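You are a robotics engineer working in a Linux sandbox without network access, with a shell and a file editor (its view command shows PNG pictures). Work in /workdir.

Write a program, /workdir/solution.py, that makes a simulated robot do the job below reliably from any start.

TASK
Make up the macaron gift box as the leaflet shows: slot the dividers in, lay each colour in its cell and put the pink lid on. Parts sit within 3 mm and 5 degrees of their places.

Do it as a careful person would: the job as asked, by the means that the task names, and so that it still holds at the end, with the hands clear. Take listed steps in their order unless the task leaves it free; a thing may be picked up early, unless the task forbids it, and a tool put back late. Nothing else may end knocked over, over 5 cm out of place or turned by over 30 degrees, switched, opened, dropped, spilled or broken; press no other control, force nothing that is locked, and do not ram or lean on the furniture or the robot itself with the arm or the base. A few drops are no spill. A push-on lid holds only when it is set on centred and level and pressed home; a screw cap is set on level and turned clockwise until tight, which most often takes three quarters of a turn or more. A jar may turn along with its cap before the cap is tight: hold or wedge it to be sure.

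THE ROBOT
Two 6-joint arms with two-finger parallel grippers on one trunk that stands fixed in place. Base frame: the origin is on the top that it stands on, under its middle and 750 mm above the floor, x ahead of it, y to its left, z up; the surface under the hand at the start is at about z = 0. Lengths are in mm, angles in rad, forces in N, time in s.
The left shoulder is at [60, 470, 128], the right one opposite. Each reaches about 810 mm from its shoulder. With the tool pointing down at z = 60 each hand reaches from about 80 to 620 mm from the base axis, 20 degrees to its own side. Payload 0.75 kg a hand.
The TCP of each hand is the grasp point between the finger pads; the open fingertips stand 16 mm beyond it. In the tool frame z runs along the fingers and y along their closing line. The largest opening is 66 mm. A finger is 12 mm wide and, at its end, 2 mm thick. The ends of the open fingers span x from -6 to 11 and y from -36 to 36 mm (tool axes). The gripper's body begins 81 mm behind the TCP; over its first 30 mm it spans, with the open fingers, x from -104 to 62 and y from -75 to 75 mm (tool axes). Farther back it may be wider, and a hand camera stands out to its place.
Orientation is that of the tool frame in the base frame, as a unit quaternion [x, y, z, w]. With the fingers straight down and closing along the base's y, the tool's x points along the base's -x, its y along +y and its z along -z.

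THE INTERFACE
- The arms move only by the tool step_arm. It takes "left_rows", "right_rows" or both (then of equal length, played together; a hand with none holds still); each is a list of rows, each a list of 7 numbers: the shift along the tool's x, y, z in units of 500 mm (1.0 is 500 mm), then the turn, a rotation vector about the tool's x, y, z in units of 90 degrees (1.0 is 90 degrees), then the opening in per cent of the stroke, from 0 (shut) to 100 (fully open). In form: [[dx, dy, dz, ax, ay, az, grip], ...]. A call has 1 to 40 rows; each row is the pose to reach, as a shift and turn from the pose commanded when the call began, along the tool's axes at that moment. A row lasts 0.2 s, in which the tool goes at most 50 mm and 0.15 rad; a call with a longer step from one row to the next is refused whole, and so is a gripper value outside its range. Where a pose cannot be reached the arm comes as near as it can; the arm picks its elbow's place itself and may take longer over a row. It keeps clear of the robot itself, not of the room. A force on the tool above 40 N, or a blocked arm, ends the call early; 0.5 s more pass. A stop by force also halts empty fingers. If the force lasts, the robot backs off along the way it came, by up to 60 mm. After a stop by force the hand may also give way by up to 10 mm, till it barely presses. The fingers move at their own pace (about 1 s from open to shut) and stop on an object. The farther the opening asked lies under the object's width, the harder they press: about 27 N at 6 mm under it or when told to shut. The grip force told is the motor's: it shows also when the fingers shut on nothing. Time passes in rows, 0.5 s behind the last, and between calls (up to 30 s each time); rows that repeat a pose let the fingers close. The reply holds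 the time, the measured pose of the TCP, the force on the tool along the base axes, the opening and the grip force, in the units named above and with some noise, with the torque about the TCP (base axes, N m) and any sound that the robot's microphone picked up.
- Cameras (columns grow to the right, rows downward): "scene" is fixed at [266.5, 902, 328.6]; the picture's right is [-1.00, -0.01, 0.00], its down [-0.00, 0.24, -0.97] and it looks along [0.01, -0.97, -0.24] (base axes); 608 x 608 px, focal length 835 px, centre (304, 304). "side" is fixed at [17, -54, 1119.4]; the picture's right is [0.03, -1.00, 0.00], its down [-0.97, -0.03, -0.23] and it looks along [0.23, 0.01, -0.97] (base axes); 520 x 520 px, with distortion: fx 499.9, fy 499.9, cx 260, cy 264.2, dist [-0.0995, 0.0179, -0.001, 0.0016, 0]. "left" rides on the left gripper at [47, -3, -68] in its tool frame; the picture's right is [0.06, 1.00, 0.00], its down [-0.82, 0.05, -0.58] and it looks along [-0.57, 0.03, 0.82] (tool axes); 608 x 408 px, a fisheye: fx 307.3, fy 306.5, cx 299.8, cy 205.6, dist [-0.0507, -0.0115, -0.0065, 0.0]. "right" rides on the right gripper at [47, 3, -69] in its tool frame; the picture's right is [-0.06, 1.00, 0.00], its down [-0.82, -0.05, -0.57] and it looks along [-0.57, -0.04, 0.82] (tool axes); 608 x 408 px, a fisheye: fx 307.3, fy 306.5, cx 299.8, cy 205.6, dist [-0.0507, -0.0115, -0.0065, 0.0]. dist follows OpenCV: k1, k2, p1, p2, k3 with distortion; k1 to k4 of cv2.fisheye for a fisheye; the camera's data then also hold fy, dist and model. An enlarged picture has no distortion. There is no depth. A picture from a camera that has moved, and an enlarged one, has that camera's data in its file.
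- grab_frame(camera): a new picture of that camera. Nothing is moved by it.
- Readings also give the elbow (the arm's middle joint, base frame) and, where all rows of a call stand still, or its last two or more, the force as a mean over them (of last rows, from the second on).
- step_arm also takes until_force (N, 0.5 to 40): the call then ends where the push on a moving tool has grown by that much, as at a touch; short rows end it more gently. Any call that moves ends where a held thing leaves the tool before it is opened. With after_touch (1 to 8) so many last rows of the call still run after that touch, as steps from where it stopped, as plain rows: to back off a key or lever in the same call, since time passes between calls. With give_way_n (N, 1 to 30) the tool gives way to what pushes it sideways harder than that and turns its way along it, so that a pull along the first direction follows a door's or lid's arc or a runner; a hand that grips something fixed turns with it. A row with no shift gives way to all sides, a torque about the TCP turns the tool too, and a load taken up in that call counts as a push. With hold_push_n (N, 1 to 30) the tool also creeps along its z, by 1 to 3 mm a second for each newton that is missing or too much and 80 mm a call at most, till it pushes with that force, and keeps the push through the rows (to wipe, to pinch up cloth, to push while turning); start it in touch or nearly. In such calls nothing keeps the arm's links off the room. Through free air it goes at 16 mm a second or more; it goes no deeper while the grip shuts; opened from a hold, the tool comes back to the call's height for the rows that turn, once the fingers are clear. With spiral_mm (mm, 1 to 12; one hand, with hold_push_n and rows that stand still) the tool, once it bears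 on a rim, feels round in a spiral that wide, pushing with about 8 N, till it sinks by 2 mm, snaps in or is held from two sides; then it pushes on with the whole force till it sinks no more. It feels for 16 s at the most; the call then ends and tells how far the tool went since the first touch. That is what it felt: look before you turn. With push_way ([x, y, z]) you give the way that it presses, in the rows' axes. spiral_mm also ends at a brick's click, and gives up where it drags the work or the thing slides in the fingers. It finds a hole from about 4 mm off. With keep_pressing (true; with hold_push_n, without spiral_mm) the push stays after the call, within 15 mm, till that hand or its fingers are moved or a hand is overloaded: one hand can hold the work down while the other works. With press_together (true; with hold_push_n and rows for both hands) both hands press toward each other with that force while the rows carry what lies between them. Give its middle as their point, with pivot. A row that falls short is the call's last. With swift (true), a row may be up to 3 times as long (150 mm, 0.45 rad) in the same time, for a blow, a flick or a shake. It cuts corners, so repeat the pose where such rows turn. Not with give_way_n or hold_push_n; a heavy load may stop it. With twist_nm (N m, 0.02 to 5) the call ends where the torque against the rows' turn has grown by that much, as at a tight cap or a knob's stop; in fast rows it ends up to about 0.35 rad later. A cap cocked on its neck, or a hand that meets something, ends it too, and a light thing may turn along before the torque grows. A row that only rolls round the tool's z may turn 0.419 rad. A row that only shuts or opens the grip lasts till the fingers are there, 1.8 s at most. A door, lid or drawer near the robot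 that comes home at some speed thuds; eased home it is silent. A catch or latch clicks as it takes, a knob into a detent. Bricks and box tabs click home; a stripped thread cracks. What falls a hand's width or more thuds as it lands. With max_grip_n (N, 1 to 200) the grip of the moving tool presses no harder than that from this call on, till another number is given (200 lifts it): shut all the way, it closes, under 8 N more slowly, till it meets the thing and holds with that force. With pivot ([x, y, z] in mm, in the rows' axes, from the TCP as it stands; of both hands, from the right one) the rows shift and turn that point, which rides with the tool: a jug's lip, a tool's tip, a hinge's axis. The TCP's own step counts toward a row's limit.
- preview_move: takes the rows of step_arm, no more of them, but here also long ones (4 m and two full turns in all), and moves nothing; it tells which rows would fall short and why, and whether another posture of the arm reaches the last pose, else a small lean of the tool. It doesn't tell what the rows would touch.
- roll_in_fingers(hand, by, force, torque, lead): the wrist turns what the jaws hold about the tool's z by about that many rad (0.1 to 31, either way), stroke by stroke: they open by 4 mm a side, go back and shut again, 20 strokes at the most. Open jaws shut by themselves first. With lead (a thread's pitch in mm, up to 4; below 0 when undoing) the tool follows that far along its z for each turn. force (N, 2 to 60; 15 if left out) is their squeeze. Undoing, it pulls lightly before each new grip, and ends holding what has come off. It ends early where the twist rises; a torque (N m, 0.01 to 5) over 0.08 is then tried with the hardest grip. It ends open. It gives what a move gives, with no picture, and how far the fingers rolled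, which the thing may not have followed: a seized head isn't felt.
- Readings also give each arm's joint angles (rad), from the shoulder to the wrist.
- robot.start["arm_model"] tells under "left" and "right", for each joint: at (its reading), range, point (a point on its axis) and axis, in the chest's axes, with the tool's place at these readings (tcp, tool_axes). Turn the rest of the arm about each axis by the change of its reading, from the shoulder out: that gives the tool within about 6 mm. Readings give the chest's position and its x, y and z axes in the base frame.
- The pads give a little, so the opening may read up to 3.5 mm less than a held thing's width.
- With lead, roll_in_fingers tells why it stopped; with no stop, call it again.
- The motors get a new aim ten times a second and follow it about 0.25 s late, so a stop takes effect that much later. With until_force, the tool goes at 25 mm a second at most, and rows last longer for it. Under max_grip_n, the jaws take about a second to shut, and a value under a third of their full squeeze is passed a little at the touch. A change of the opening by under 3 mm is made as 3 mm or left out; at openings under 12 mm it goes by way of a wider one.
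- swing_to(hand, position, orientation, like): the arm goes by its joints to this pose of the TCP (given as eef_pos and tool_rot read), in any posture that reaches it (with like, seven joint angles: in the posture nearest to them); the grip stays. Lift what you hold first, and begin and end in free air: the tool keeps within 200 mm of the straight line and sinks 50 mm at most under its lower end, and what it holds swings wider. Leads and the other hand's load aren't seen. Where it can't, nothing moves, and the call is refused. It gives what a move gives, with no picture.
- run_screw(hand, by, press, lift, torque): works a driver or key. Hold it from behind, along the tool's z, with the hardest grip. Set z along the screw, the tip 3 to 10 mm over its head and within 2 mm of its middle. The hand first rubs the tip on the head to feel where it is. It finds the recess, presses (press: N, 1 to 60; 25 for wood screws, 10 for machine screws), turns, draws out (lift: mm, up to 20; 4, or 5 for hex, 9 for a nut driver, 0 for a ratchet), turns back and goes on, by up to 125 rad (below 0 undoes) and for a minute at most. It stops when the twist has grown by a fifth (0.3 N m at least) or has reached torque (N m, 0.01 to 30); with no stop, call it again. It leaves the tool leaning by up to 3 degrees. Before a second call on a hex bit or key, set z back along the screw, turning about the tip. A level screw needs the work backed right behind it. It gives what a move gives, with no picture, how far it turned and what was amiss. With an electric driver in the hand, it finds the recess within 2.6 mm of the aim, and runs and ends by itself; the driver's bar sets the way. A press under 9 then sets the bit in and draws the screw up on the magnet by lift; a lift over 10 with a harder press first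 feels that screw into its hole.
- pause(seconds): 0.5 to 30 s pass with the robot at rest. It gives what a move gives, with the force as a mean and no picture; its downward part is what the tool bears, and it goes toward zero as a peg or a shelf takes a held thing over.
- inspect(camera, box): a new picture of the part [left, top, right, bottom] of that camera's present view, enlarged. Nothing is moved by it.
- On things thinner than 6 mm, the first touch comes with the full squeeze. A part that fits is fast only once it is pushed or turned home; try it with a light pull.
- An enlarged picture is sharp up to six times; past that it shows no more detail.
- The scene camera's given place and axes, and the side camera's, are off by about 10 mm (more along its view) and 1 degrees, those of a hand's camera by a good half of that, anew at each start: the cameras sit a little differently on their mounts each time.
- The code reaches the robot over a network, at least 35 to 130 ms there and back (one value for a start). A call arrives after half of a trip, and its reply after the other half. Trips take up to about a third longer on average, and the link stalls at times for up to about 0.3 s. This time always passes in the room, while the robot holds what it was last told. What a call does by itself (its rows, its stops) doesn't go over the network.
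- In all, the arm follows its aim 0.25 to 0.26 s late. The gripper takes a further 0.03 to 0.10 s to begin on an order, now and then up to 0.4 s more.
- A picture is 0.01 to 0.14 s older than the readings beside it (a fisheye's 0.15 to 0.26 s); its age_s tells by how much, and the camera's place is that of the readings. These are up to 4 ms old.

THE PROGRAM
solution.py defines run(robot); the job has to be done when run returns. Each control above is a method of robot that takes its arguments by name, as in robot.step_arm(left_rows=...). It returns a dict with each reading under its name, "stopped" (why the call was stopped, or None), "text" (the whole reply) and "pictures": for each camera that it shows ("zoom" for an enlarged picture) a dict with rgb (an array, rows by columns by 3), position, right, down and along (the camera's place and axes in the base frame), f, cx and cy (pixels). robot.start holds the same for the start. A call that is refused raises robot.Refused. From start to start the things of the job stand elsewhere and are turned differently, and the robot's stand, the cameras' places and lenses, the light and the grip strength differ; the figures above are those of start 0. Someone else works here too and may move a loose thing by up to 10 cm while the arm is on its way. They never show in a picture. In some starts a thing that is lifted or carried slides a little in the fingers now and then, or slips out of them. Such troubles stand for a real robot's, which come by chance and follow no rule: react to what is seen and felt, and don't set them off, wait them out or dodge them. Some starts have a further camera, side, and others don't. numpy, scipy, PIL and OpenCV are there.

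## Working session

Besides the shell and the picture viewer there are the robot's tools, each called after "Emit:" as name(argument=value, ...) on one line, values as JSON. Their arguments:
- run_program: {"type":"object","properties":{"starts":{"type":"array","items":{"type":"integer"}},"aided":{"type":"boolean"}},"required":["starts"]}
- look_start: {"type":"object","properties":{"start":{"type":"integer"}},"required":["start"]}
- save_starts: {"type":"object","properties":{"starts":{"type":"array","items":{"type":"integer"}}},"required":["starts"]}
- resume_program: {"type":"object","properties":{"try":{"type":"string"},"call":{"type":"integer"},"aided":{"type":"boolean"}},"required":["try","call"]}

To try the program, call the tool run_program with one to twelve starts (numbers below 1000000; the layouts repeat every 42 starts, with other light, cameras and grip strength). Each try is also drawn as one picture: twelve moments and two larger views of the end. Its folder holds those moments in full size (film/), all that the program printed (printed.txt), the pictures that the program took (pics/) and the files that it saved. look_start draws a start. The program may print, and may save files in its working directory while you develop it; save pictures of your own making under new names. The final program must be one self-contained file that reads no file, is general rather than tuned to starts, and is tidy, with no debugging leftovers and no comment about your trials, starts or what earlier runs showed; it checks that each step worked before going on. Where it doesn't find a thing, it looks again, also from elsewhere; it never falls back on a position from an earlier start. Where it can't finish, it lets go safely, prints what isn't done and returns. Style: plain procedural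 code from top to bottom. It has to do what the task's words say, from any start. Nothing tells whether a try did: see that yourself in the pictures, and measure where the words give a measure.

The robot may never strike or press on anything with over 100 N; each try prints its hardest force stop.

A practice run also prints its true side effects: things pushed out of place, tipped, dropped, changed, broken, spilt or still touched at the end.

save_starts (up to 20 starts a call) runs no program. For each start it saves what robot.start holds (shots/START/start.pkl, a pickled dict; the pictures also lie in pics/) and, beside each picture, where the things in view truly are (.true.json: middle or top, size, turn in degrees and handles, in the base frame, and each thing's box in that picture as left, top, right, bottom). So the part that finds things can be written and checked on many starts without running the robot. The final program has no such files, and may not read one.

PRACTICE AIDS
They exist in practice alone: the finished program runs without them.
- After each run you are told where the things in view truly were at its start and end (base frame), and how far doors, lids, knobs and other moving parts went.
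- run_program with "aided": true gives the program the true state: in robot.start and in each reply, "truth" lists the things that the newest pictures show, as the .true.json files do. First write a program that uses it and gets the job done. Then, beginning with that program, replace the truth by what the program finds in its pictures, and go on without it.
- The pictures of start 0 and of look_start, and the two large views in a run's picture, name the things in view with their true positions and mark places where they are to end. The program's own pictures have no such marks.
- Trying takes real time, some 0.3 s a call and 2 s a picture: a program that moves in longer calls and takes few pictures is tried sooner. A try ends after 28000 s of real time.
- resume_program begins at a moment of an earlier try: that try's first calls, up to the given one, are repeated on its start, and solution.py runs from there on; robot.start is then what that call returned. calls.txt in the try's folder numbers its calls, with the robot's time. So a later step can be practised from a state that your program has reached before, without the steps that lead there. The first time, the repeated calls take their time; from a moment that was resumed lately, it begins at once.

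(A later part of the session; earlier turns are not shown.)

```bash
cd /workdir; cat src/d_arms.py
```

```text
# ---------------------------------------------------------------- the arms

HAND_CORNERS = [(30, 78, -85), (30, -78, -85), (-30, 78, -85), (-30, -78, -85),
                (-135, 0, -150), (-104, 40, -85), (-104, -40, -85), (70, 0, -70)]
HAND_PLANES = solid(HAND_CORNERS + [(x, y, -200) for x, y, _ in HAND_CORNERS], FINGER)['planes']


def set_up_arm(robot, hand):
    """Takes an arm's joints and its camera's nominal mount from what the robot tells at the start."""
    model = robot.start['arm_model'][hand]
    joints = [index for index, axis in enumerate(model['axis']) if np.any(axis)]
    axes = np.array(model['axis'], float)[joints]
    chest = np.array(robot.start['chest position'])
    tool = frame(chest + model['tcp'], Rotation.from_matrix(np.transpose(model['tool_axes'])).as_rotvec())
    mount = inverse(tool) @ camera_pose(robot.start['pictures'][hand])
    angles = np.array(model['at'])[joints]
    arms[hand] = dict(axes=axes / np.linalg.norm(axes, axis=1)[:, None], limits=np.array(model['range'])[joints],
                      points=chest + np.array(model['point'])[joints], first_angles=angles, first_tool=tool,
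                      mount=mount, errors=np.zeros(16), angles=angles, moves=10, opening=FULL_GAP, load=None,
                      gap=robot.start[hand + '_finger_gap'], white=np.ones(3, np.float32), balks=[])
    arms[hand]['command'] = angles + 0.85 * droop(hand, angles)
    add_thing(hand, hand_shape(), tool)
    for side in (-1, 1):
        add_thing(f'{hand} finger {side}', finger_shape(side), tool, hand)
    note_hand(hand)


def read_tool(hand, angles):
    """The tool's pose as the robot reads it at these joint angles, and its Jacobian."""
    arm, pose, axes, points = arms[hand], np.eye(4), [], []
    for axis, point, turn in zip(arm['axes'], arm['points'], angles - arm['first_angles']):
        axes.append(pose[:3, :3] @ axis)
        points.append(apply(pose, point))
        joint = frame(turn=axis * turn)
        joint[:3, 3] = point - joint[:3, :3] @ point
        pose = pose @ joint
    pose = pose @ arm['first_tool']
    return pose, np.c_[np.cross(axes, pose[:3, 3] - points), axes].T


def true_tool(hand, angles, errors=None):
    """The same with the arm's errors: joint offsets, sag, and a misfit at the hand."""
    errors = arms[hand]['errors'] if errors is None else errors
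    sag = np.r_[0, errors[6:10], 0] * read_tool(hand, angles)[1][2] / 500
    pose, jacobian = read_tool(hand, angles + errors[:6] + sag)
    return pose @ frame(errors[10:13], errors[13:]), jacobian


def droop(hand, angles):
    """How far the commands have to lead the joints to bear the arm's own weight."""
    levers = read_tool(hand, angles)[1][2] / 500
    return np.array([0, 0.028 * levers[1] - 0.01 * levers[2], 0.015 * levers[2], 0, 0, 0])


def solve(hand, target, angles, kinematics=true_tool):
    """The joint angles near the given ones that bring the tool to a pose, or None."""
    for _ in range(30):
        pose, jacobian = kinematics(hand, angles)
        miss = difference(pose, target)
        if np.abs(miss * (1, 1, 1, 200, 200, 200)).max() < 0.01:
            return angles
        step = np.linalg.lstsq(jacobian, miss, rcond=1e-7)[0]
        angles = angles + step / max(1, np.abs(step).max() / 0.4)
    return None


def other_hand(hand):
    return HANDS[1 - HANDS.index(hand)]


def shoulder(hand):
    return arms[hand]['points'][1]


def bearing(hand, point):
    """The heading from an arm's shoulder to a point."""
    return np.arctan2(point[1] - shoulder(hand)[1], point[0] - shoulder(hand)[0])


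def trunk_room(target):
    """The room between a hand at this pose and the trunk."""
    points = outline('trunk', inverse(target) @ things['trunk']['pose'])
    return (HAND_PLANES[:, :3] @ points.T + HAND_PLANES[:, 3:]).max(0).min()


def posture(hand, target):
    """The joint angles for a tool pose, with the elbow up; None if that is not well within reach and off the trunk."""
    arm = arms[hand]
    wrist = apply(target, (0, 0, -200))
    if not 130 < np.linalg.norm((wrist - shoulder(hand))[:2]) < np.linalg.norm(wrist - shoulder(hand)) + 1 < 597:
        return None
    outward = bearing(hand, wrist)
    seed = np.array([outward, 0.3, 1.3, 0, 1.5, wrap(outward - heading_of(target) + np.pi)])
    angles = solve(hand, target, seed * (arm['axes'][0, 2], 1, 1, 1, 1, arm['axes'][0, 2]))
    if angles is None:
        return None
    angles = wrap(angles)
    inside = np.all((angles > arm['limits'][:, 0] + 0.05) & (angles < arm['limits'][:, 1] - 0.05))
    return angles if inside and angles[2] > 0.33 and angles[4] > 0.3 and trunk_room(target) > 12 else None


def elbow_jut(hand, angles):
    """How much nearer than is safe an elbow comes to the wall on the right."""
    arm = arms[hand]
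    swing, tilt = (frame(turn=arm['axes'][joint] * (angles - arm['first_angles'])[joint]) for joint in (0, 1))
    elbow = shoulder(hand) + apply(swing @ tilt, arm['points'][2] - shoulder(hand))
    return max(0, room['wall'] + 93 - elbow[1])


def off_the_wall(hand, angles):
    """The same joint angles, or ones with the hand so much farther out that the elbow clears the wall."""
    pose = true_tool(hand, angles)[0]
    outward = upright((0, 0, 0), bearing(hand, pose[:3, 3]))[:3, 0]
    while elbow_jut(hand, angles) > 0:
        pose = frame((0.5 + elbow_jut(hand, angles) / 2) * outward) @ pose
        angles, before = solve(hand, pose, angles), angles
        if angles is None:
            return before
    return angles


def crowding(target):
    """How far a hand at this pose juts toward the leaflet at the table's back, the trunk or an arm's foot."""
    corners = apply(target, HAND_CORNERS)
    x, y, z = corners.T
    leaflet = np.minimum(np.minimum(x - 0.5 * z - 430, 300 - np.abs(y)), 320 - z)
    feet = min(np.linalg.norm((corners[:4] - shoulder(hand))[:, :2], axis=1).min() for hand in HANDS)
    return max(0, leaflet.max(), (110 - np.hypot(x, y)).max(), 110 - feet)


def reachable(hand, targets):
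    return all(posture(hand, target) is not None for target in targets)


def easiest(hand, options, costs=None):
    """Of several options, each a list of tool poses, the index of the one that the arm reaches most easily."""
    rated = []
    for index, option in enumerate(options):
        postures = [posture(hand, target) for target in option]
        if all(angles is not None for angles in postures):
            rolls = [arms[hand]['angles'][5]] + [angles[5] for angles in postures]
            effort = np.abs(np.diff(rolls)).sum() + 10 * max(0, np.abs(rolls[1:]).max() - 2.4)
            squeeze = sum(map(crowding, option)) + max(elbow_jut(hand, angles) for angles in postures) / 3
            balks = sum(np.linalg.norm(difference(pose, target) * (1, 1, 0, 100, 100, 100)) < 30
                        for pose in arms[hand]['balks'] for target in option)
            rated.append((effort + squeeze + 30 * balks + (costs[index] if costs else 0), index))
    require(rated, f'the {hand} hand does not reach its work')
    return min(rated)[1]


def note_hand(hand):
    """Puts the hand, its fingers and its load where the newest readings say."""
    tool = true_tool(hand, arms[hand]['angles'])[0]
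    place(hand, tool)
    for side in (-1, 1):
        things[f'{hand} finger {side}']['pose'] = tool @ frame((0, side * arms[hand]['gap'] / 2, 0))


def note_readings(reply):
    for hand, arm in arms.items():
        pose = frame(reply[hand + '_eef_pos'], Rotation.from_quat(reply[hand + '_tool_rot']).as_rotvec())
        seed = np.delete(reply[hand + '_joint angles'], 2)
        angles = solve(hand, pose, seed, read_tool)
        arm.update(angles=seed if angles is None else angles, gap=reply[hand + '_finger_gap'])
        note_hand(hand)


def check_load(hand, reply):
    """Ends the attempt if what a hand held has slipped out."""
    name = arms[hand]['load']
    if name and ('left the tool' in (reply['stopped'] or '') or arms[hand]['gap'] < things[name]['width'] / 2):
        arms[hand]['load'] = things[name]['on'] = None
        raise RuntimeError(f'the {name} slipped out of the fingers')


def drive(robot, hand, commands, **limits):
    """Sends joint commands as rows. Returns whether all of them ran to their end."""
    arm = arms[hand]
    for first in range(0, len(commands), 40):
        back = inverse(read_tool(hand, arm['command'])[0])
        rows = [twist(back @ read_tool(hand, command)[0]) / np.repeat((500, np.pi / 2), 3)
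                for command in commands[first:first + 40]]
        rows = [row.tolist() + [float(np.clip(100 * arm['opening'] / FULL_GAP, 0, 100))] for row in rows]
        reply = robot.step_arm(**{hand + '_rows': rows}, **limits)
        note_readings(reply)
        arm['command'] = commands[first:first + 40][-1]
        cut_short = reply['stopped'] or f'{hand} hand out of reach' in reply['text']
        if cut_short:
            NOTE('cut short', hand, reply['stopped'], reply['text'][-420:-130] if not reply['stopped'] else '')  #dev
            arm.update(command=arm['angles'] + 0.5 * droop(hand, arm['angles']), moves=0)
        check_load(hand, reply)
        if cut_short:
            arm['balks'].append(things[hand]['pose'])
            return False
    return True


def move(robot, hand, target, pace=35, touching=False, **limits):
    """Moves the tool along a straight line, by at most pace mm a row. Returns whether it went all the way.

    Friction leaves each joint some play behind its command, so the command leads it by that much.
    Where the joints come to rest corrects the known command, unless the tool is touching something.
    """
    arm, goal = arms[hand], posture(hand, target)
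    if goal is None:
        NOTE('no posture', hand, target[:3, 3], heading_of(target))  #dev
        return False
    start, origin = arm['angles'], things[hand]['pose'][:3, 3]
    distance = np.linalg.norm(target[:3, 3] - origin)
    turn = np.linalg.norm(difference(things[hand]['pose'], target)[3:])
    count = int(1.3 * max(distance / pace, turn / 0.1, np.abs(goal - start).max() / 0.1)) + 1
    shares = np.arange(1, count + 1) / count
    angles, commands = start, [arm['command']]
    for share in shares - 0.5 * np.sin(2 * np.pi * shares) / (2 * np.pi):
        between = start + share * (goal - start)
        pose = true_tool(hand, between)[0]
        pose[:3, 3] = origin + share * (target[:3, 3] - origin)
        previous, angles = angles, solve(hand, pose, between)
        angles = off_the_wall(hand, between if angles is None else angles)
        command = angles + droop(hand, angles) + PLAY * np.clip((angles - previous) * count / 0.002, -1, 1)
        step = difference(read_tool(hand, commands[-1])[0], read_tool(hand, command)[0])
        parts = int(max(np.linalg.norm(step[:3]) / 46, np.linalg.norm(step[3:]) / 0.135)) + 1
        commands += list(np.linspace(commands[-1], command, parts + 1)[1:])
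    if not drive(robot, hand, commands[1:] + commands[-1:], **limits):
        return False
    if not touching:
        arm['moves'] += 1
        arm['command'] = arm['command'] - max(0.06, 0.7 / arm['moves']) * np.clip(angles - arm['angles'], -0.02, 0.02)
    ERR(hand, angles, touching, distance)  #dev
    return True


def settle(robot, hand, target, tolerance=(0.8, 1.2), pace=20):
    """Moves in free air, and corrects until the tool is within a tolerance sideways and in height."""
    for _ in range(6):
        if not move(robot, hand, target, pace):
            return False
        miss = difference(things[hand]['pose'], target)
        if np.linalg.norm(miss[:2]) < tolerance[0] and abs(miss[2]) < tolerance[1] and np.abs(miss[3:]).max() < 0.008:
            break
    return True


def set_fingers(robot, hand, opening, force=200):
    """Opens or shuts the fingers while the arm stands still. Returns the gap at which they stop."""
    arms[hand]['opening'] = opening
    drive(robot, hand, [arms[hand]['command']] * 3, max_grip_n=force)
    for _ in range(6):
        gap = arms[hand]['gap']
        drive(robot, hand, [arms[hand]['command']])
        if abs(arms[hand]['gap'] - gap) < 0.3:
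            break
    return arms[hand]['gap']


def rise(robot, hand, height, pace=20):
    """Lifts the fingertips to a height, and draws them inward where that is out of reach."""
    pose = things[hand]['pose']
    climb = height - apply(pose, FINGERTIP)[2]
    outward = upright((0, 0, 0), bearing(hand, pose[:3, 3]))[:3, 0]
    for inward in range(0, 200, 10):
        target = frame(np.array((0, 0, climb)) - inward * outward) @ pose
        if climb > 1 and posture(hand, target) is not None:
            return move(robot, hand, target, pace)
    return climb <= 1


def travel(robot, hand, target, height=75, pace=35):
    """Goes to a pose without letting the fingertips sink under a height on the way.

    The lid goes round the leaflet: it is drawn in toward the shoulder before it crosses the table.
    """
    rise(robot, hand, height)
    above = raised(target, max(0, height - apply(target, FINGERTIP)[2]))
    for end in (things[hand]['pose'], above):
        if arms[hand]['load'] == 'lid' and end[0, 3] > 360:
            outward = (end[:3, 3] - shoulder(hand)) * (1, 1, 0)
            move(robot, hand, frame(outward * (330 - end[0, 3]) / outward[0]) @ end, pace)
    if above[2, 3] > target[2, 3] + 3 and posture(hand, above) is not None:
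        move(robot, hand, above, pace)
    return move(robot, hand, target, pace)


def park(robot, hand):
    """Draws a hand back to its own side of the table."""
    target = pointing(shoulder(hand) * (0, 0.9, 0) + (290, 0, 190), 0)
    if np.linalg.norm(difference(things[hand]['pose'], target)[:3]) > 30:
        travel(robot, hand, target, 110)
```

```bash
cd /workdir; cat src/e_finding.py
```

```text
# ---------------------------------------------------------------- finding things

UNSEEN = frame((0, 0, -1000))
RESTING = (10, 10, 2, 0.01, 0.01, 0.08)
UNSURE = (25, 25, 25, 0.08, 0.08, 0.15)
ASKEW = (15, 15, 15, 0.15, 0.15, 0.15)
LEVEL = (0.001, 0.001, 0.001)
GRID = np.stack(np.meshgrid(np.arange(-100, 780, 4), np.arange(-700, 700, 4), indexing='ij'), -1)


def as_view(hand, picture):
    """A picture with its camera's true pose, and with its colours as shares of the table's."""
    arm = arms[hand]
    return dict(picture, hand=hand, angles=arm['angles'], pose=things[hand]['pose'] @ arm['mount'],
                image=picture['rgb'] / arm['white'])


def take_view(robot, hand):
    return as_view(hand, robot.grab_frame(camera=hand)['pictures'][hand])


def enlarged_view(robot, hand, point, radius):
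    """An enlarged picture of the room round a point."""
    lens = robot.start['pictures'][hand]
    seen = apply(inverse(things[hand]['pose'] @ arms[hand]['mount']), point)
    half = min(200, radius * lens['f'] / np.linalg.norm(seen))
    middle = np.clip(project(lens, seen)[0], half, np.array(lens['rgb'].shape[1::-1]) - half)
    part = [int(value) for value in np.r_[middle - half, middle + half]]
    return as_view(hand, robot.inspect(camera=hand, box=part)['pictures']['zoom'])


def find_mount(hand, view):
    """Finds how a camera truly sits on its hand from where it sees the fingertips."""
    tool, best = things[hand]['pose'], (None, 0)
    for shift in ((0, 0), (8, 0), (-8, 0), (0, 8), (0, -8), (8, 8), (-8, -8), (8, -8), (-8, 8)):
        if best[1] < 0.8:
            best = best_fit(best, fit(view, hand, (8, 8, 8, 0.015, 0.015, 0.015), tool @ frame(shift + (0,))))
    if best[1] > 0.6:
        arms[hand]['mount'] = inverse(best[0]) @ view['pose']
    return best[1] > 0.6


def viewpoint(hand, point, heading=None, distance=190, lean=0):
    """A tool pose from which the camera sees a point just short of the fingertips.

    The tool leans outward by the given angle, or by the nearest one at which the arm gets there.
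    """
    outward = bearing(hand, point)
    heading = outward if heading is None else heading
    for back in range(0, 300, 50):
        for angle in sorted(np.arange(-0.5, 1, 0.1), key=lambda angle: abs(angle - lean)):
            aim = upright(point, outward) @ frame(turn=(0, -angle, 0)) @ upright((0, 0, 0), heading - outward)
            target = aim @ frame((22 - 0.36 * distance, 0, distance), (0, np.pi, 0))
            target[:3, 3] -= back * upright((0, 0, 0), outward)[:3, 0]
            angles = posture(hand, target)
            if angles is not None and not elbow_jut(hand, angles) and trunk_room(target) > 35:
                return target
    return things[hand]['pose']


def sweep(robot, hand, outward=0.45, stops=(180, 330, 480, 610)):
    """Pictures along the table, on a line so far from its middle toward the hand's shoulder."""
    views = []
    for ahead in stops:
        travel(robot, hand, viewpoint(hand, (ahead, outward * shoulder(hand)[1], 0), 0, 300))
        views.append(take_view(robot, hand))
    return views


def from_above(view, height, masks):
    """The colours that a picture shows at the points of the grid, and how steeply it sees them.

    The steepness is 0 where a point is not seen, or is hidden by the robot or by one of the masking things.
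    """
    hand = view['hand']
    camera = true_tool(hand, view['angles'])[0] @ arms[hand]['mount']
    points = np.c_[GRID.reshape(-1, 2), np.full(GRID.size // 2, height)]
    steep = (camera[2, 3] - height) / np.linalg.norm(points - camera[:3, 3], axis=1)
    seen = apply(inverse(camera), points)
    pixels = project(view, seen)
    clear = in_picture(view, pixels) & (steep > 0.5)
    for foot in map(shoulder, HANDS):
        clear &= np.linalg.norm((points - foot)[:, :2], axis=1) > 100
    to_camera = inverse(things[hand]['pose'] @ arms[hand]['mount'])
    scene = [(things[name]['shape'], to_camera @ things[name]['pose']) for name in family(hand)]
    scene += [(things[name]['shape'], inverse(camera) @ things[name]['pose']) for name in ('trunk', *masks)]
    clear[clear] = cast(scene, seen[clear] / np.linalg.norm(seen[clear], axis=1)[:, None])[2] < 0
    colours = cv2.remap(cv2.GaussianBlur(view['image'], (0, 0), 1), pixels.reshape(GRID.shape).astype(np.float32),
                        None, cv2.INTER_LINEAR)
    return colours, (steep * clear).reshape(GRID.shape[:2])


def mosaic(views, height, masks=()):
    """The table from above, each spot from the picture that sees it most steeply, and which spots are seen."""
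    colours, steep = map(np.array, zip(*(from_above(view, height, masks) for view in views)))
    return np.take_along_axis(colours, steep.argmax(0)[None, ..., None], 0)[0], steep.max(0) > 0


def find_wall(views):
    """Notes where the table ends on the right, which is where the wall stands."""
    colours, seen = mosaic(views, 0)
    table = ((likeness(colours, TABLE) > 0.5) & seen)[(GRID[:, 0, 0] > 200) & (GRID[:, 0, 0] < 640)].mean(0)
    across = GRID[0, :, 1]
    room['wall'] = across[(across < room['wall']) & (table < 0.25)].max(initial=-660)
    NOTE('wall', room['wall'])  #dev


def rectangle(half, heading, hole=(-1, -1)):
    """A filter that takes the mean over a turned rectangle of the grid, less a hole in it."""
    span = np.arange(-36, 37) * 4
    x, y = np.meshgrid(span, span, indexing='ij')
    along = np.abs(x * np.cos(heading) + y * np.sin(heading))
    across = np.abs(y * np.cos(heading) - x * np.sin(heading))
    inside = (along <= half[0]) & (across <= half[1]) & ((along > hole[0]) | (across > hole[1]))
    return (inside / inside.sum()).astype(np.float32)


def peaks(scores, least, apart):
    """The grid indices of the highest scores that lie some mm apart, best first."""
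    scores, found = scores.copy(), []
    while scores.max() > least and len(found) < 6:
        found.append(np.unravel_index(scores.argmax(), scores.shape))
        scores[np.linalg.norm(GRID - GRID[found[-1]], axis=2) < apart] = -np.inf
    return found


def candidates(views, name):
    """The likeliest poses of a thing in some pictures, by its colours and outline from above."""
    if 'macaron' in name:
        colours, seen = mosaic(views, 19)
        like = (likeness(colours, things[name]['shape']['materials'][0]) * seen).astype(np.float32)
        disc = cv2.filter2D(like, -1, rectangle((13, 13), 0))
        scores = disc - cv2.filter2D(like, -1, rectangle((34, 34), 0, (26, 26)))
        scores[(np.linalg.norm(GRID - shoulder('left')[:2], axis=2) > 630) | (GRID[..., 1] > 535)] = 0
        for twin in twins(name):
            scores[np.linalg.norm(GRID - things[twin]['pose'][:2, 3], axis=2) < 28] = 0
        return [frame((*GRID[peak], FLOOR)) for peak in peaks(scores, 0.4, 34)[:3]]
    if 'divider' in name:
        half, hole = (half_length(name), 10), (-1, -1)
        colours, seen = mosaic(views, 14, [other for other in SEATS if other != name])
        like = likeness(colours, GOLD)
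        ground = 1 - like
    else:
        half, hole, materials, height = {'box': ((102, 52), (-1, -1), (CARD, GOLD, BLUE, BEIGE, RED, ORANGE), 13),
                                         'lid': ((106, 56), (88, 38), (PINK, WINE), 22),
                                         'rack': ((65, 62), (-1, -1), (SLATE, GOLD), 8)}[name]
        colours, seen = mosaic(views, height)
        like = np.max([likeness(colours, material) for material in materials], 0)
        ground = likeness(colours, TABLE)
    like, ground = np.where(seen, like, 0.25), np.where(seen, ground, 0.5)
    headings = np.arange(0, np.pi, np.pi / 36)
    scores = np.array([cv2.filter2D(like, -1, rectangle(half, heading, hole))
                       * cv2.filter2D(ground, -1, rectangle(np.add(half, 24), heading, np.add(half, 8)))
                       for heading in headings])
    return [upright((*GRID[peak], 0), headings[scores[:, peak[0], peak[1]].argmax()])
            for peak in peaks(scores.max(0), 0.15, 80)[:3]]


def nearest_turn(pose, old, turns):
    """The pose of a thing that looks the same so many times a turn, turned to lie nearest to its old one."""
    step = 2 * np.pi / turns
    return pose @ upright((0, 0, 0), step * np.round(wrap(heading_of(old) - heading_of(pose)) / step))


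def search(view, name, slack, any_way_round):
    """Looks for a thing anywhere near the middle of a picture. Returns its pose and the share of its edges."""
    old, best = things[name]['pose'], (None, 0)
    for start in candidates([view], name)[:2]:
        start = nearest_turn(start, old, 4 if name == 'rack' else 2)
        for turn in range(4 if any_way_round else 1):
            best = best_fit(best, fit(view, name, slack, start @ upright((0, 0, 0), turn * np.pi / 2)))
        if best[1] > 0.75:
            break
    return best


def look(robot, hand, name, slack=RESTING):
    """Takes a picture and notes where a thing stands in it. Returns whether it was found."""
    view, thing = take_view(robot, hand), things[name]
    if 'macaron' in name:
        return recognise_macaron(view, name)
    if 'divider' in name:
        return recognise_fallen([view], name)
    expected = thing['pose'] if slack is ASKEW else upright(thing['pose'][:3, 3] * (1, 1, 0), heading_of(thing['pose']))
    pose, share = fit(view, name, slack, expected)
    any_way_round = name == 'rack' and slack is UNSURE
    if share < 0.7 or any_way_round:
        wider = np.maximum(slack, (15, 15, 0, 0, 0, 0.1))
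        pose, share = best_fit((pose, share), search(view, name, wider, any_way_round))
    if share < 0.5:
        return False
    if slack is RESTING and np.linalg.norm(pose[:2, 3] - expected[:2, 3]) > 8:
        thing['touches'] += 1
        NOTE('MOVED', name, (pose - expected)[:3, 3], round(share, 2))  #dev
    place(name, pose)
    sightings.append(dict(hand=hand, angles=view['angles'], spot=(name, thing['touches']),
                          seen=inverse(view['pose']) @ pose))
    return True


def recognise_macaron(view, name):
    """Notes where a macaron is in a picture: as expected, elsewhere, on top of other things, or not lying flat."""
    old = things[name]['pose']
    pose, share = fit(view, name, (8, 8, 2) + LEVEL, upright(old[:3, 3], heading_of(old)))
    for spot in candidates([view], name)[:2] if share < 0.7 else ():
        for height in (0, 12, 24):
            start = upright(raised(spot, height)[:3, 3], heading_of(old))
            pose, share = best_fit((pose, share), fit(view, name, (8, 8, 3) + LEVEL, start))
    NOTE('recognise', name, round(share, 2), pose[:3, 3], (pose - old)[:3, 3])  #dev
    if share < 0.7 and recognise_fallen([view], name, max(0.55, share + 0.2)):
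        return True
    if share > 0.45:
        place(name, pose)
    return share > 0.45


def rate_pose(views, name, pose):
    """Fits a fallen thing to some pictures in turn. Returns its pose, and a score that slightly prefers it upright."""
    slacks = ((10, 10, 10, 0.3, 0.2, 0.2), (4, 4, 4, 0.1, 0.04, 0.04), (2, 2, 2, 0.05, 0.02, 0.02))
    shares, centre = [], things[name]['shape']['centre']
    for view, slack in zip(views, slacks):
        place(view['hand'], view['pose'] @ inverse(arms[view['hand']]['mount']))
        pose, share = fit(view, name, slack, pose)
        shares.append(share)
    sunk = max(0, -outline(name, pose)[:, 2].min())
    mistaken = any(np.linalg.norm(middle_of(twin) - apply(pose, centre)) < 12 for twin in twins(name))
    DBG(pose, shares)  #dev
    return raised(pose, sunk), 0 if mistaken else np.mean(shares) + 0.01 * pose[2, 2] - 0.03 * max(0, sunk - 3)


def recognise_fallen(views, name, least=0.55):
    """Notes how a fallen thing lies in some pictures: flat, leaning or on its edge, on the table or on other things."""
    camera, centre = views[0]['pose'][:3, 3], frame(things[name]['shape']['centre'])

    def rolled(pose, angle):
        return pose @ centre @ frame(turn=(angle, 0, 0)) @ inverse(centre)

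    starts = [things[name]['pose']]
    if name in SEATS:
        starts.append(things['box']['pose'] @ SEATS[name])
        heights, turns, rolls = (8, 28), (0,), (0, 0.8, -0.8, 1.57, -1.57, 2.4, -2.4)
    else:
        heights, turns, rolls = (22, 36), np.arange(4) * np.pi / 4, (0.6, -0.6, 1.57)
    for spot, height, turn, roll in product(candidates(views[:1], name)[:2], heights, turns, rolls):
        point = camera + (raised(spot, 14)[:3, 3] - camera) * (camera[2] - height) / (camera[2] - 14)
        starts.append(rolled(upright(point, heading_of(spot) + turn) @ inverse(centre), roll))
    best = best_fit(*(rate_pose(views, name, start) for start in starts))
    pose, score = best_fit(best, rate_pose(views, name, rolled(best[0], np.pi if name in SEATS else 0)))
    if score > least:
        place(name, pose)
    NOTE('fallen', len(views), name, round(score, 2), apply(pose, centre[:3, 3]), pose[2, :3], np.degrees(heading_of(pose)).round())  #dev
    return score > least


def refine(view, name, slack, least=0.55):
    """Corrects a thing's pose from a picture that should show it. Returns whether it is about there."""
    pose, share = fit(view, name, slack)
    for shift in np.r_[np.diag(slack), -np.diag(slack)] if share <= least else ():
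        other = fit(view, name, slack, things[name]['pose'] @ frame(shift[:3], shift[3:]))
        if other[1] > max(share, 0.55):
            pose, share = other
    NOTE('refine', view['hand'], name, round(share, 2), twist(inverse(things[name]['pose']) @ pose) * (1, 1, 1, 57.3, 57.3, 57.3))  #dev
    if share > least:
        place(name, pose)
    return share > least


def calibrate():
    """Finds the errors of the arms under which the sightings agree and show the things flat on the table."""
    spread = np.tile(np.r_[0.02, 0.02, 0.02, 0.05, 0.05, 0.05, [0.015] * 4, 1, 1, 1, [0.005] * 3], len(HANDS))
    spots = {sighting['spot'] for sighting in sightings}
    groups = [[sighting['spot'] == spot for sighting in sightings] for spot in spots]

    def misfits(shares):
        errors = dict(zip(HANDS, np.split(shares * spread, len(HANDS))))
        poses = np.array([true_tool(sighting['hand'], sighting['angles'], errors[sighting['hand']])[0]
                          @ arms[sighting['hand']]['mount'] @ sighting['seen'] for sighting in sightings])
        parts = [shares, poses[:, 2, 3], 200 * poses[:, 2, :2].ravel()]
        for group in groups:
            headings = np.arctan2(poses[group, 1, 0], poses[group, 0, 0])
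            flat = np.c_[poses[group, :2, 3], 150 * wrap(2 * (headings - headings[0]))]
            parts.append((flat - flat.mean(0)).ravel())
        return np.concatenate(parts)

    result = least_squares(misfits, np.concatenate([arms[hand]['errors'] for hand in HANDS]) / spread,
                           loss='soft_l1', f_scale=2, max_nfev=15)
    for hand, errors in zip(HANDS, np.split(result.x * spread, len(HANDS))):
        arms[hand]['errors'] = errors
        note_hand(hand)
    for sighting in sightings:
        name, touches = sighting['spot']
        if touches == things[name]['touches']:
            place(name, true_tool(sighting['hand'], sighting['angles'])[0] @ arms[sighting['hand']]['mount']
                  @ sighting['seen'])
    NOTE('calibrated', len(sightings), np.sqrt(np.mean(result.fun[32:] ** 2)).round(2), np.abs(result.fun[32:]).max().round(1))  #dev


def is_unseen(name):
    return things[name]['pose'][2, 3] < -100


def hover(robot, hand, name, turn, aside=0):
    """Brings a camera over a thing: across it, then turned by an angle, then moved to the side."""
    point = middle_of(name) * (1, 1, 0)
    outward = bearing(hand, point)
    heading = outward + wrap(2 * (heading_of(things[name]['pose']) + turn - outward) + np.pi) / 2
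    travel(robot, hand, viewpoint(hand, apply(upright(point, heading), (0, aside, 0)), heading))


def study(robot, hand, name):
    """Looks at a fallen thing from above and from two sides. Returns whether that tells how it lies."""
    views = []
    for turn, aside in ((0, 0), (np.pi / 2, 70), (np.pi / 2, -70)):
        hover(robot, hand, name, turn, aside)
        views.append(take_view(robot, hand))
    return recognise_fallen(views, name)


def find(robot, hand, name, slack=RESTING, views=None):
    """Looks at a thing from above. If it isn't there, looks over the table for it and tries again."""
    park(robot, other_hand(hand))
    last = things[name]['pose']
    spots = candidates(views, name) if views else [] if is_unseen(name) else [last]
    for turn in (0, 0.8):
        for pose in spots:
            place(name, nearest_turn(pose, things[name]['pose'], 2))
            hover(robot, hand, name, turn)
            if look(robot, hand, name, slack):
                return
        if not turn:
            views = sweep(robot, hand, 0.45, (40, 180, 330, 480, 610)) + sweep(robot, hand, 0, (400, 200))
            spots = candidates(views, name)
    place(name, last)
    raise RuntimeError(f'the {name} is not to be seen')


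def survey(robot, hand, names):
    """Finds the named things, and looks at them from several sides to calibrate the arm.

    Returns the pictures of the hand's side of the table.
    """
    park(robot, other_hand(hand))
    views = sweep(robot, hand)
    arms[hand]['white'] = table_colour(views)
    for view in views:
        view['image'] = view['rgb'] / arms[hand]['white']
    require(find_mount(hand, views[-1]), f'the {hand} fingers are not to be seen')
    for name in names:
        find(robot, hand, name, UNSURE, views if is_unseen(name) else None)
        calibrate()
        for turn, distance, lean in ((1.4, 150, 0), (-1.4, 160, 0.1), (0, 150, 0.4))[:3 if name == 'box' else 1]:
            point = things[name]['pose'][:3, 3]
            travel(robot, hand, viewpoint(hand, point, bearing(hand, point) + turn, distance, lean))
            look(robot, hand, name, UNSURE)
        calibrate()
    return views
```

```bash
cd /workdir; sed -n 1,400p src/f_handling.py
```

```text
# ---------------------------------------------------------------- taking and setting down

HALF_TURNS = (upright((0, 0, 0), 0), upright((0, 0, 0), np.pi))


def tool_for(name, pose):
    """The tool pose that brings a held thing to a pose."""
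    return pose @ inverse(things[name]['pose']) @ things[things[name]['on']]['pose']


def in_box(pose):
    """A pose in the box's axes, as one in the base frame."""
    return things['box']['pose'] @ pose


def against_box(name):
    """A thing's pose in the box's axes."""
    return inverse(things['box']['pose']) @ things[name]['pose']


def has_stayed(name, pose, slack):
    """Whether a thing is still at a pose, give or take so many mm or hundredths of a rad."""
    return np.abs(difference(pose, things[name]['pose']) * (1, 1, 1, 100, 100, 100)).max() < slack


def square_up(hand, name, grip):
    """Notes that a held thing sits square between the pads."""
    miss = twist(inverse(things[hand]['pose']) @ things[name]['pose'] @ grip) * (1, 0, 1, 0, 1, 0)
    place(name, things[hand]['pose'] @ frame(miss[:3], miss[3:]) @ inverse(grip))


def drawn_back(tool, distance):
    return tool @ frame((0, 0, -distance))


def approach(robot, hand, name, grip, sight, opening):
    """Brings the open fingers up to a grip on a thing, and looks at it twice on the way. Returns the tool's goal."""
    for distance, gap, way, slack in ((55, FULL_GAP, travel, 25), (20, opening, move, 8)):
        arms[hand]['opening'], before = gap, things[name]['pose']
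        require(way(robot, hand, drawn_back(before @ grip, distance)), f'the {name} is out of reach')
        require(sight() and has_stayed(name, before, slack), f'the {name} is no longer where it was')
    return things[name]['pose'] @ grip


def grasp(robot, hand, name, grip, force, widths):
    """Shuts the fingers on a thing, and makes sure by their gap that they hold it."""
    thing, opening = things[name], arms[hand]['opening']
    gap = set_fingers(robot, hand, 0, force)
    NOTE('take', name, gap, twist(inverse(things[hand]['pose']) @ thing['pose'] @ grip)[:3])  #dev
    if not widths[0] < gap < widths[1]:
        arms[hand]['balks'].append(things[hand]['pose'])
        set_fingers(robot, hand, opening)
        raise RuntimeError(f'the fingers missed the {name}')
    thing.update(on=hand, width=gap, taken_at=thing['pose'] @ grip, touches=thing['touches'] + 1)
    arms[hand]['load'] = name
    square_up(hand, name, grip)


def take(robot, hand, name, grip, sight, opening, force, widths):
    target = approach(robot, hand, name, grip, sight, opening)
    move(robot, hand, target, 8, touching=True)
    if abs((inverse(target) @ things[hand]['pose'])[2, 3]) > 5:
        arms[hand]['balks'].append(target)
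        raise RuntimeError(f'the fingers did not get down to the {name}')
    settle(robot, hand, target, (1.2, 1), 8)
    grasp(robot, hand, name, grip, force, widths)


def carry(robot, name, pose, pace=5):
    """Moves a held thing to a pose where it may touch something."""
    move(robot, things[name]['on'], tool_for(name, pose), pace, touching=True)
    NOTE('carry', twist(inverse(pose) @ things[name]['pose']) * (1, 1, 1, 57.3, 57.3, 57.3), arms[things[name]['on']]['gap'])  #dev


def lift_off(robot, hand):
    """Draws the empty fingers clear of the work and opens them."""
    height = apply(things[hand]['pose'], FINGERTIP)[2]
    if height < 120 and not move(robot, hand, drawn_back(things[hand]['pose'], 25), 10):
        rise(robot, hand, height + 25, 10)
    arms[hand]['opening'] = FULL_GAP
    rise(robot, hand, 85)


def let_go(robot, name, opening):
    hand = things[name]['on']
    arms[hand]['load'] = things[name]['on'] = None
    set_fingers(robot, hand, opening)
    lift_off(robot, hand)


def put_back(robot, hand):
    """Sets what a hand holds down where it took it."""
    name = arms[hand]['load']
    travel(robot, hand, raised(things[name]['taken_at'], 30))
    move(robot, hand, things[name]['taken_at'], 6, touching=True)
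    let_go(robot, name, arms[hand]['gap'] + 12)


def bring_over_box(robot, name, pose, height):
    """Carries a held thing at a height to a pose in the box's axes, and makes sure that the box is still there."""
    hand, before = things[name]['on'], things['box']['pose']
    require(travel(robot, hand, tool_for(name, in_box(pose)), height, 25), 'the box is out of reach')
    require(look(robot, hand, 'box') and has_stayed('box', before, 20), 'the box has moved')


def finger_space(name, tool, *openings):
    """How far the hand at a pose, with its fingers at some openings, is from the table and from all things but one."""
    fingers = [outline('left finger 1', frame((0, opening / 2, 0))) for opening in openings]
    points = np.concatenate(fingers + [[(-4, 46 + max(openings) / 2, -55), (-104, 75, -81), (62, 75, -81)]])
    points = apply(tool, np.r_[points, points * (1, -1, 1)])
    gaps = [points[:, 2].min()]
    for other in set(things) - set(family('left') + family('right') + [name]):
        planes, within = things[other]['shape']['planes'], apply(inverse(things[other]['pose']), points)
        gaps.append((planes[..., :3] @ within.T + planes[..., 3:]).max(1).min())
    return min(gaps)


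def free_room(robot, hand, masks=()):
    """Looks over the table. Returns how far each point of the grid is from all things but the masking ones."""
    colours, seen = mosaic(sweep(robot, hand, 0, (180, 300, 420)), 11, masks)
    taken = (seen & (likeness(colours, TABLE) < 0.2)).astype(np.uint8)
    return 4 * cv2.distanceTransform(1 - cv2.morphologyEx(taken, cv2.MORPH_OPEN, np.ones((3, 3))), cv2.DIST_L2, 5)


def room_round(points, spaces):
    """How far some points are from the nearest thing on a map of the free room."""
    return spaces[tuple(((points[:, :2] - GRID[0, 0]) / 4).round().astype(int).T)].min()


def leant_over(name, face, slant):
    """A thing's pose just over the table's origin, turned so that one face looks upward by a slant or more."""
    hinge = np.cross(face, (0, 0, 1))
    turn = max(0, slant - np.arctan2(face[2], np.linalg.norm(hinge))) * hinge / (np.linalg.norm(hinge) + 1e-9)
    pose = frame(turn=turn) @ frame(-middle_of(name)) @ things[name]['pose']
    return raised(pose, 2 - outline(name, pose)[:, 2].min())


def lay_flat(robot, name, spaces, slant):
    """Lays a held thing down on a free spot. One that is held on edge is leant over, so that it sinks onto its face."""
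    hand, face = things[name]['on'], things[name]['pose'][:3, np.ptp(outline(name, frame()), axis=0).argmin()]
    leant = max((leant_over(name, side * face, slant) for side in (1, -1)),
                key=lambda pose: apply(tool_for(name, pose), HAND_CORNERS)[:, 2].min())

    def drawback(pose):
        distance = np.linalg.norm((pose[:3, 3] - shoulder(hand))[:2])
        return distance / 20 + max(0, distance - 520) / 2 - min(45, room_round(outline(name, pose), spaces))

    poses = [upright((x, y, 0), heading) @ leant for x, y, heading in
             product(range(120, 420, 30), range(-270, 280, 30), np.arange(8) * np.pi / 4)]
    tools = [tool_for(name, pose) for pose in sorted(poses, key=drawback)[:120]]
    costs = [rank / 10 + 5 * max(0, 8 - finger_space(name, tool, FULL_GAP / 2)) for rank, tool in enumerate(tools)]
    tool = tools[easiest(hand, [[raised(tool, 60), tool] for tool in tools], costs)]
    NOTE('tip over', name, tool[:3, 3], tool[2, :3], round(finger_space(name, tool, 33)), round(room_round(outline(name, tool @ inverse(things[hand]['pose']) @ things[name]['pose']), spaces)))  #dev
    require(travel(robot, hand, raised(tool, 25), pace=20), f'there is no place to lay the {name} down')
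    move(robot, hand, tool, 6, touching=True)
    let_go(robot, name, arms[hand]['gap'] + 10)


def clearance(tool, other):
    """The room between two hands."""
    low, high = np.array((-135, -78, -200)), np.array((70, 78, -50))
    points = np.stack(np.meshgrid(*np.linspace(low, high, 5).T), -1).reshape(-1, 3)
    points = apply(inverse(other) @ tool, np.r_[points, [(0, 36, 16), (0, -36, 16)]])
    return np.linalg.norm(points - np.clip(points, low, high), axis=1).min()


def post_watcher(robot, hand, work):
    """Puts the other hand where it sees the box from a corner, clear of a hand's working pose."""
    box, watcher = things['box']['pose'], other_hand(hand)
    aims = [box @ turn @ upright((0, 0, 0), corner) for corner in (0.6, 0.85, -0.85, -0.6) for turn in HALF_TURNS]
    posts = [pointing(apply(aim, (-back, 0, 90)), heading_of(aim), 0.3) for aim in aims for back in (240, 280, 320)]
    costs = [max(0, 50 - clearance(post, work)) + np.linalg.norm((post - box)[:3, 3]) / 100 for post in posts]
    post = posts[easiest(watcher, [[post] for post in posts], costs)]
    if np.abs(difference(things[watcher]['pose'], post) * (1, 1, 1, 200, 200, 200)).max() > 20:
        if clearance(things[hand]['pose'], post) < 150:
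            park(robot, hand)
        travel(robot, watcher, post, 100)
    room.update(watcher=watcher, post=None)


def watch(robot, name, slack, least=0.55):
    """Lets the watching camera measure where a thing is against the box. Returns whether it saw both.

    The box tells where that camera truly is, which is kept for its next pictures from the same post.
    """
    watcher, unsure = room['watcher'], (12, 12, 12, 0.03, 0.03, 0.04)
    if room['post'] is not None:
        place(watcher, room['post'])
        unsure = (5, 5, 1, 0.005, 0.005, 0.03)
    view = enlarged_view(robot, watcher, apply(things['box']['pose'], (0, 0, 25)), 130)
    box, share = fit(view, 'box', unsure, along=[name])
    NOTE('watch box', round(share, 2), difference(things['box']['pose'], box) * (1, 1, 1, 57.3, 57.3, 57.3))  #dev
    if share < 0.55:
        return False
    change = things['box']['pose'] @ inverse(box)
    room['post'] = change @ things[watcher]['pose']
    place(watcher, room['post'])
    return refine(dict(view, pose=change @ view['pose']), name, slack, least)


# ---------------------------------------------------------------- the box

UPRIGHT_REACH, LEANING_REACH = 562, 610


def stretch(box, hand):
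    """How far an arm has to reach for its remaining work in a box that stands at a pose."""
    aside = 50 if any(things[name]['on'] != 'box' for name in SEATS) else 0
    spots = [cell + (0,) for cell in PLAN] if hand == 'left' else [(-aside, 0, 0), (aside, 0, 0)]
    return np.linalg.norm((apply(box, spots) - shoulder(hand))[:, :2], axis=1).max()


def leeway(box, left_reach):
    """How far a box may shift and still be within the reach of both arms, with room for the hands by the trunk."""
    nearest = np.linalg.norm(apply(box, [cell + (0,) for cell in PLAN])[:, :2], axis=1).min()
    return min(left_reach - stretch(box, 'left'), UPRIGHT_REACH - stretch(box, 'right'), nearest - 112)


def empty_cells():
    return [cell for cell in PLAN if cell not in map(cell_round, MACARONS)]


def places_for_box(spaces):
    """Free places where both arms reach the box, the best first. The less the left hand has to lean, the better."""
    now = things['box']['pose']
    footprint = list(product(np.linspace(-106, 106, 27), np.linspace(-56, 56, 15), [0]))
    rated = []
    for x, y, heading in product(range(170, 330, 10), range(-90, 100, 5), np.arange(0, np.pi, np.pi / 18)):
        pose = nearest_turn(upright((x, y, 0), heading), now, 2)
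        spare = leeway(pose, LEANING_REACH)
        free = room_round(apply(pose, footprint), spaces)
        if free > 4 and spare > 2:
            cramp = max(0, 30 - free) + max(0, 12 - free) + max(0, 22 - spare) + max(0, 10 - spare)
            reach = max(535, stretch(pose, 'left'), stretch(pose, 'right') + 15)
            way = np.abs(difference(now, pose)) @ (0.01, 0.01, 0, 0, 0, 2)
            rated.append((cramp + reach / 2 + max(0, stretch(pose, 'left') - 545) * 0.7 + way, pose))
    return [pose for _, pose in sorted(rated, key=lambda entry: entry[0])]


def plan_box_move(hands, spaces):
    """One of some hands, its grip on a long wall beside an empty cell, and a better place for the box."""
    now = things['box']['pose']
    grips = [pointing((x, 50.5 * np.sign(y), RIM - 13), heading) for x, y in empty_cells() for heading in (0, np.pi)]
    for goal in places_for_box(spaces)[:60:10]:
        for hand in hands:
            plans = [(hand, grip, goal @ turn) for grip in grips for turn in HALF_TURNS]
            options = [[raised(now @ grip, 55), raised(end @ grip, 55)] for _, grip, end in plans]
            if any(reachable(hand, option) for option in options):
                return plans[easiest(hand, options, [abs(grip[0, 3]) / 20 for _, grip, _ in plans])]
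    raise RuntimeError('the box cannot be brought within reach')


def bring_box_within_reach(robot):
    """Carries the box by a wall to where both arms reach into it, unless they do already or it is full."""
    if leeway(things['box']['pose'], room['reach']) > 0 or not empty_cells():
        return
    hands = sorted((hand for hand in HANDS if not arms[hand]['load']),
                   key=lambda hand: np.linalg.norm(things['box']['pose'][:3, 3] - shoulder(hand)))
    park(robot, other_hand(hands[0]))
    hand, grip, goal = plan_box_move(hands, free_room(robot, hands[0], family('box')))
    NOTE('box move', hand, things['box']['pose'][:3, 3], goal[:3, 3], np.degrees(heading_of(goal)).round(), stretch(goal, 'left'))  #dev
    room['reach'] = np.clip(stretch(goal, 'left') + 25, UPRIGHT_REACH, LEANING_REACH)
    park(robot, other_hand(hand))
    take(robot, hand, 'box', grip, lambda: look(robot, hand, 'box'), 22, 200, (0.7, 5))
    rise(robot, hand, 55, 10)
    carry(robot, 'box', raised(goal, 42), 20)
    carry(robot, 'box', raised(goal, -1), 8)
    let_go(robot, 'box', 22)
    find(robot, hand, 'box')
    require(leeway(things['box']['pose'], room['reach']) > 0, 'the box is still out of reach')


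# ---------------------------------------------------------------- the dividers

SEATS = {'long divider': upright((0, 0, FLOOR), 0), 'short divider 1': upright((0, 0, FLOOR), np.pi / 2),
         'short divider 2': upright((50, 0, FLOOR), np.pi / 2), 'short divider 3': upright((-50, 0, FLOOR), np.pi / 2)}
DIVIDER_GRIP = pointing((-22, 0, DIVIDER_HEIGHT - 11), 0)
DIVIDER_SLACK = (4, 0.7, 5, 0.01, 0.08, 0.01)


def pitched(name, seat, inboard, height, slope):
    """A divider's pose in the box: its near end so far from the wall and over the rim, its far end higher by slope."""
    half = half_length(name)
    near_end = frame((inboard - half - 0.5, 0, RIM - FLOOR + height), (0, -slope / (2 * half), 0))
    return seat @ near_end @ frame((half, 0, 0))


def end_heights(name):
    """How high a divider's two lower corners are over the box's floor."""
    return apply(against_box(name), [(-half_length(name), 0, 0), (half_length(name), 0, 0)])[:, 2] - FLOOR


def see_divider(robot, name):
    look(robot, 'right', 'rack')
    return refine(take_view(robot, 'right'), name, (3, 0.7, 0.5, 0.02, 0.005, 0.01))


def fetch_divider(robot, name, work):
    options = [[raised(things[name]['pose'] @ turn @ DIVIDER_GRIP, 55), work] for turn in HALF_TURNS]
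    place(name, things[name]['pose'] @ HALF_TURNS[easiest('right', options)])
    take(robot, 'right', name, DIVIDER_GRIP, lambda: see_divider(robot, name), 20, 200, (0.35, 4))
    rise(robot, 'right', 50, 8)


def edge_grips(name):
    """Grips across a divider's two long edges, each far enough from its middle to leave room for the other hand."""
    return [turn @ frame((side * along, 0, DIVIDER_HEIGHT / 2), (-np.pi / 2, 0, 0)) @ pointing((0, 0, -4), heading)
            for along in np.arange(26, half_length(name) - 5, 8) for side in (-1, 1)
            for heading in (0, np.pi) for turn in HALF_TURNS]


def plan_divider_grip(name, hands):
    """The first of some hands that reaches a fallen divider, its grip with most room, and the fingers' opening."""
    pose, overturned = things[name]['pose'], frame((0, 0, DIVIDER_HEIGHT), (np.pi, 0, 0))
    grips = [(way_up @ turn @ DIVIDER_GRIP, 12) for way_up in (frame(), overturned) for turn in HALF_TURNS]
    grips += [(grip, 31) for grip in edge_grips(name)]
    grips = [(grip, opening) for grip, opening in grips if (pose @ grip)[2, 2] < -0.6]
    options = [[drawn_back(pose @ grip, 55), pose @ grip] for grip, _ in grips]
    costs = [10 * max(0, 2.5 - finger_space(name, drawn_back(pose @ grip, 6), opening)) + abs(grip[0, 3]) / 20
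             for grip, opening in grips]
    NOTE('plan', len(costs), min(costs, default=None))  #dev
    for hand in hands:
        if any(reachable(hand, option) for option in options):
            return (hand, *grips[easiest(hand, options, costs)])
    raise RuntimeError(f'the {name} lies where it cannot be taken')


def draw_out(robot, name, height):
    """Lifts a held divider. If it sits fast in the box, so that the box comes along, both are set down again."""
    hand = things[name]['on']
    start = things[hand]['pose']
    move(robot, hand, drawn_back(start, 20), 5, touching=True)
    rise(robot, hand, height, 10)
    view, box = take_view(robot, hand), things['box']['pose']
    stayed, hanging = (fit(view, 'box', (5, 5, 5, 0.1, 0.1, 0.05), tool @ inverse(start) @ box)[1]
                       for tool in (start, things[hand]['pose']))
    NOTE('hanging', round(hanging, 2), 'stayed', round(stayed, 2))  #dev
    if hanging > max(0.7, stayed + 0.3):
        move(robot, hand, start, 6, touching=True)
        let_go(robot, name, arms[hand]['gap'] + 12)
        raise RuntimeError(f'the box hung on the {name}')


def recognise_in_slot(robot, name):
    """Notes whether a divider that has left the fingers has dropped into its slot with both ends."""
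    find(robot, 'right', 'box')
    seat, things[name]['on'] = in_box(SEATS[name]), None
    pose, share = fit(take_view(robot, 'right'), name, (1, 1, 5, 0.01, 0.04, 0.02), seat)
    ends = apply(inverse(seat) @ pose, [(side * half_length(name), 0, DIVIDER_HEIGHT / 2) for side in (-1, 1)])
    NOTE('in slot', name, round(share, 2), ends[:, 1], ends[:, 2] - 11.5)  #dev
    if share > 0.3 and np.abs(ends[:, 1]).max() < 1.4 and ends[:, 2].max() < DIVIDER_HEIGHT / 2 + 8:
        things[name].update(pose=seat, on='box')


def pick_up_divider(robot, name):
    """Finds a fallen divider and takes it: by its faces if it stands, else lightly by its edges.

    One that stands upside down is laid flat first.
    """
    hands = sorted(HANDS, key=lambda hand: np.linalg.norm(middle_of(name) - shoulder(hand)))
    find(robot, hands[0], name)
    require(study(robot, hands[0], name), f'the {name} is not to be seen')
    hand, grip, opening = plan_divider_grip(name, hands)
    park(robot, other_hand(hand))
    by_faces, upside_down = opening < DIVIDER_HEIGHT, grip[2, 2] > 0.5
    spaces = free_room(robot, hand) if upside_down else None

    def sight():
        return refine(take_view(robot, hand), name, (3, 3, 1.5, 0.03, 0.01, 0.03), 0.4)

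    if by_faces and not upside_down:
        place(name, things[name]['pose'] @ grip @ inverse(DIVIDER_GRIP))
        grip = DIVIDER_GRIP
    if by_faces:
        take(robot, hand, name, grip, sight, opening, 200, (0.35, 4))
    else:
        target = approach(robot, hand, name, grip, sight, opening)
        settle(robot, hand, drawn_back(target, 9), pace=8)
        move(robot, hand, target, 3, touching=True)
        move(robot, hand, things[hand]['pose'], touching=True)
        grasp(robot, hand, name, grip, 8, (19, 26))
    draw_out(robot, name, 75)
    if upside_down:
        lay_flat(robot, name, spaces, 0.55)


def hand_over(robot, name):
    """Tilts a divider that is held by its edges toward the other hand, which takes it by its faces."""
    giver, thing = things[name]['on'], things[name]
    taker = other_hand(giver)

    def sight(hand=taker, slack=(2, 3, 0.3, 0.02, 0.002, 0.02), least=0.4):
        return refine(take_view(robot, hand), name, slack, least)

    require(sight(giver, (3, 3, 3, 0.08, 0.08, 0.03), 0.3), f'the {name} is not to be seen in the fingers')
    within = inverse(thing['pose']) @ things[giver]['pose']
    if within[0, 3] < 0:
        place(name, thing['pose'] @ HALF_TURNS[1])
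```

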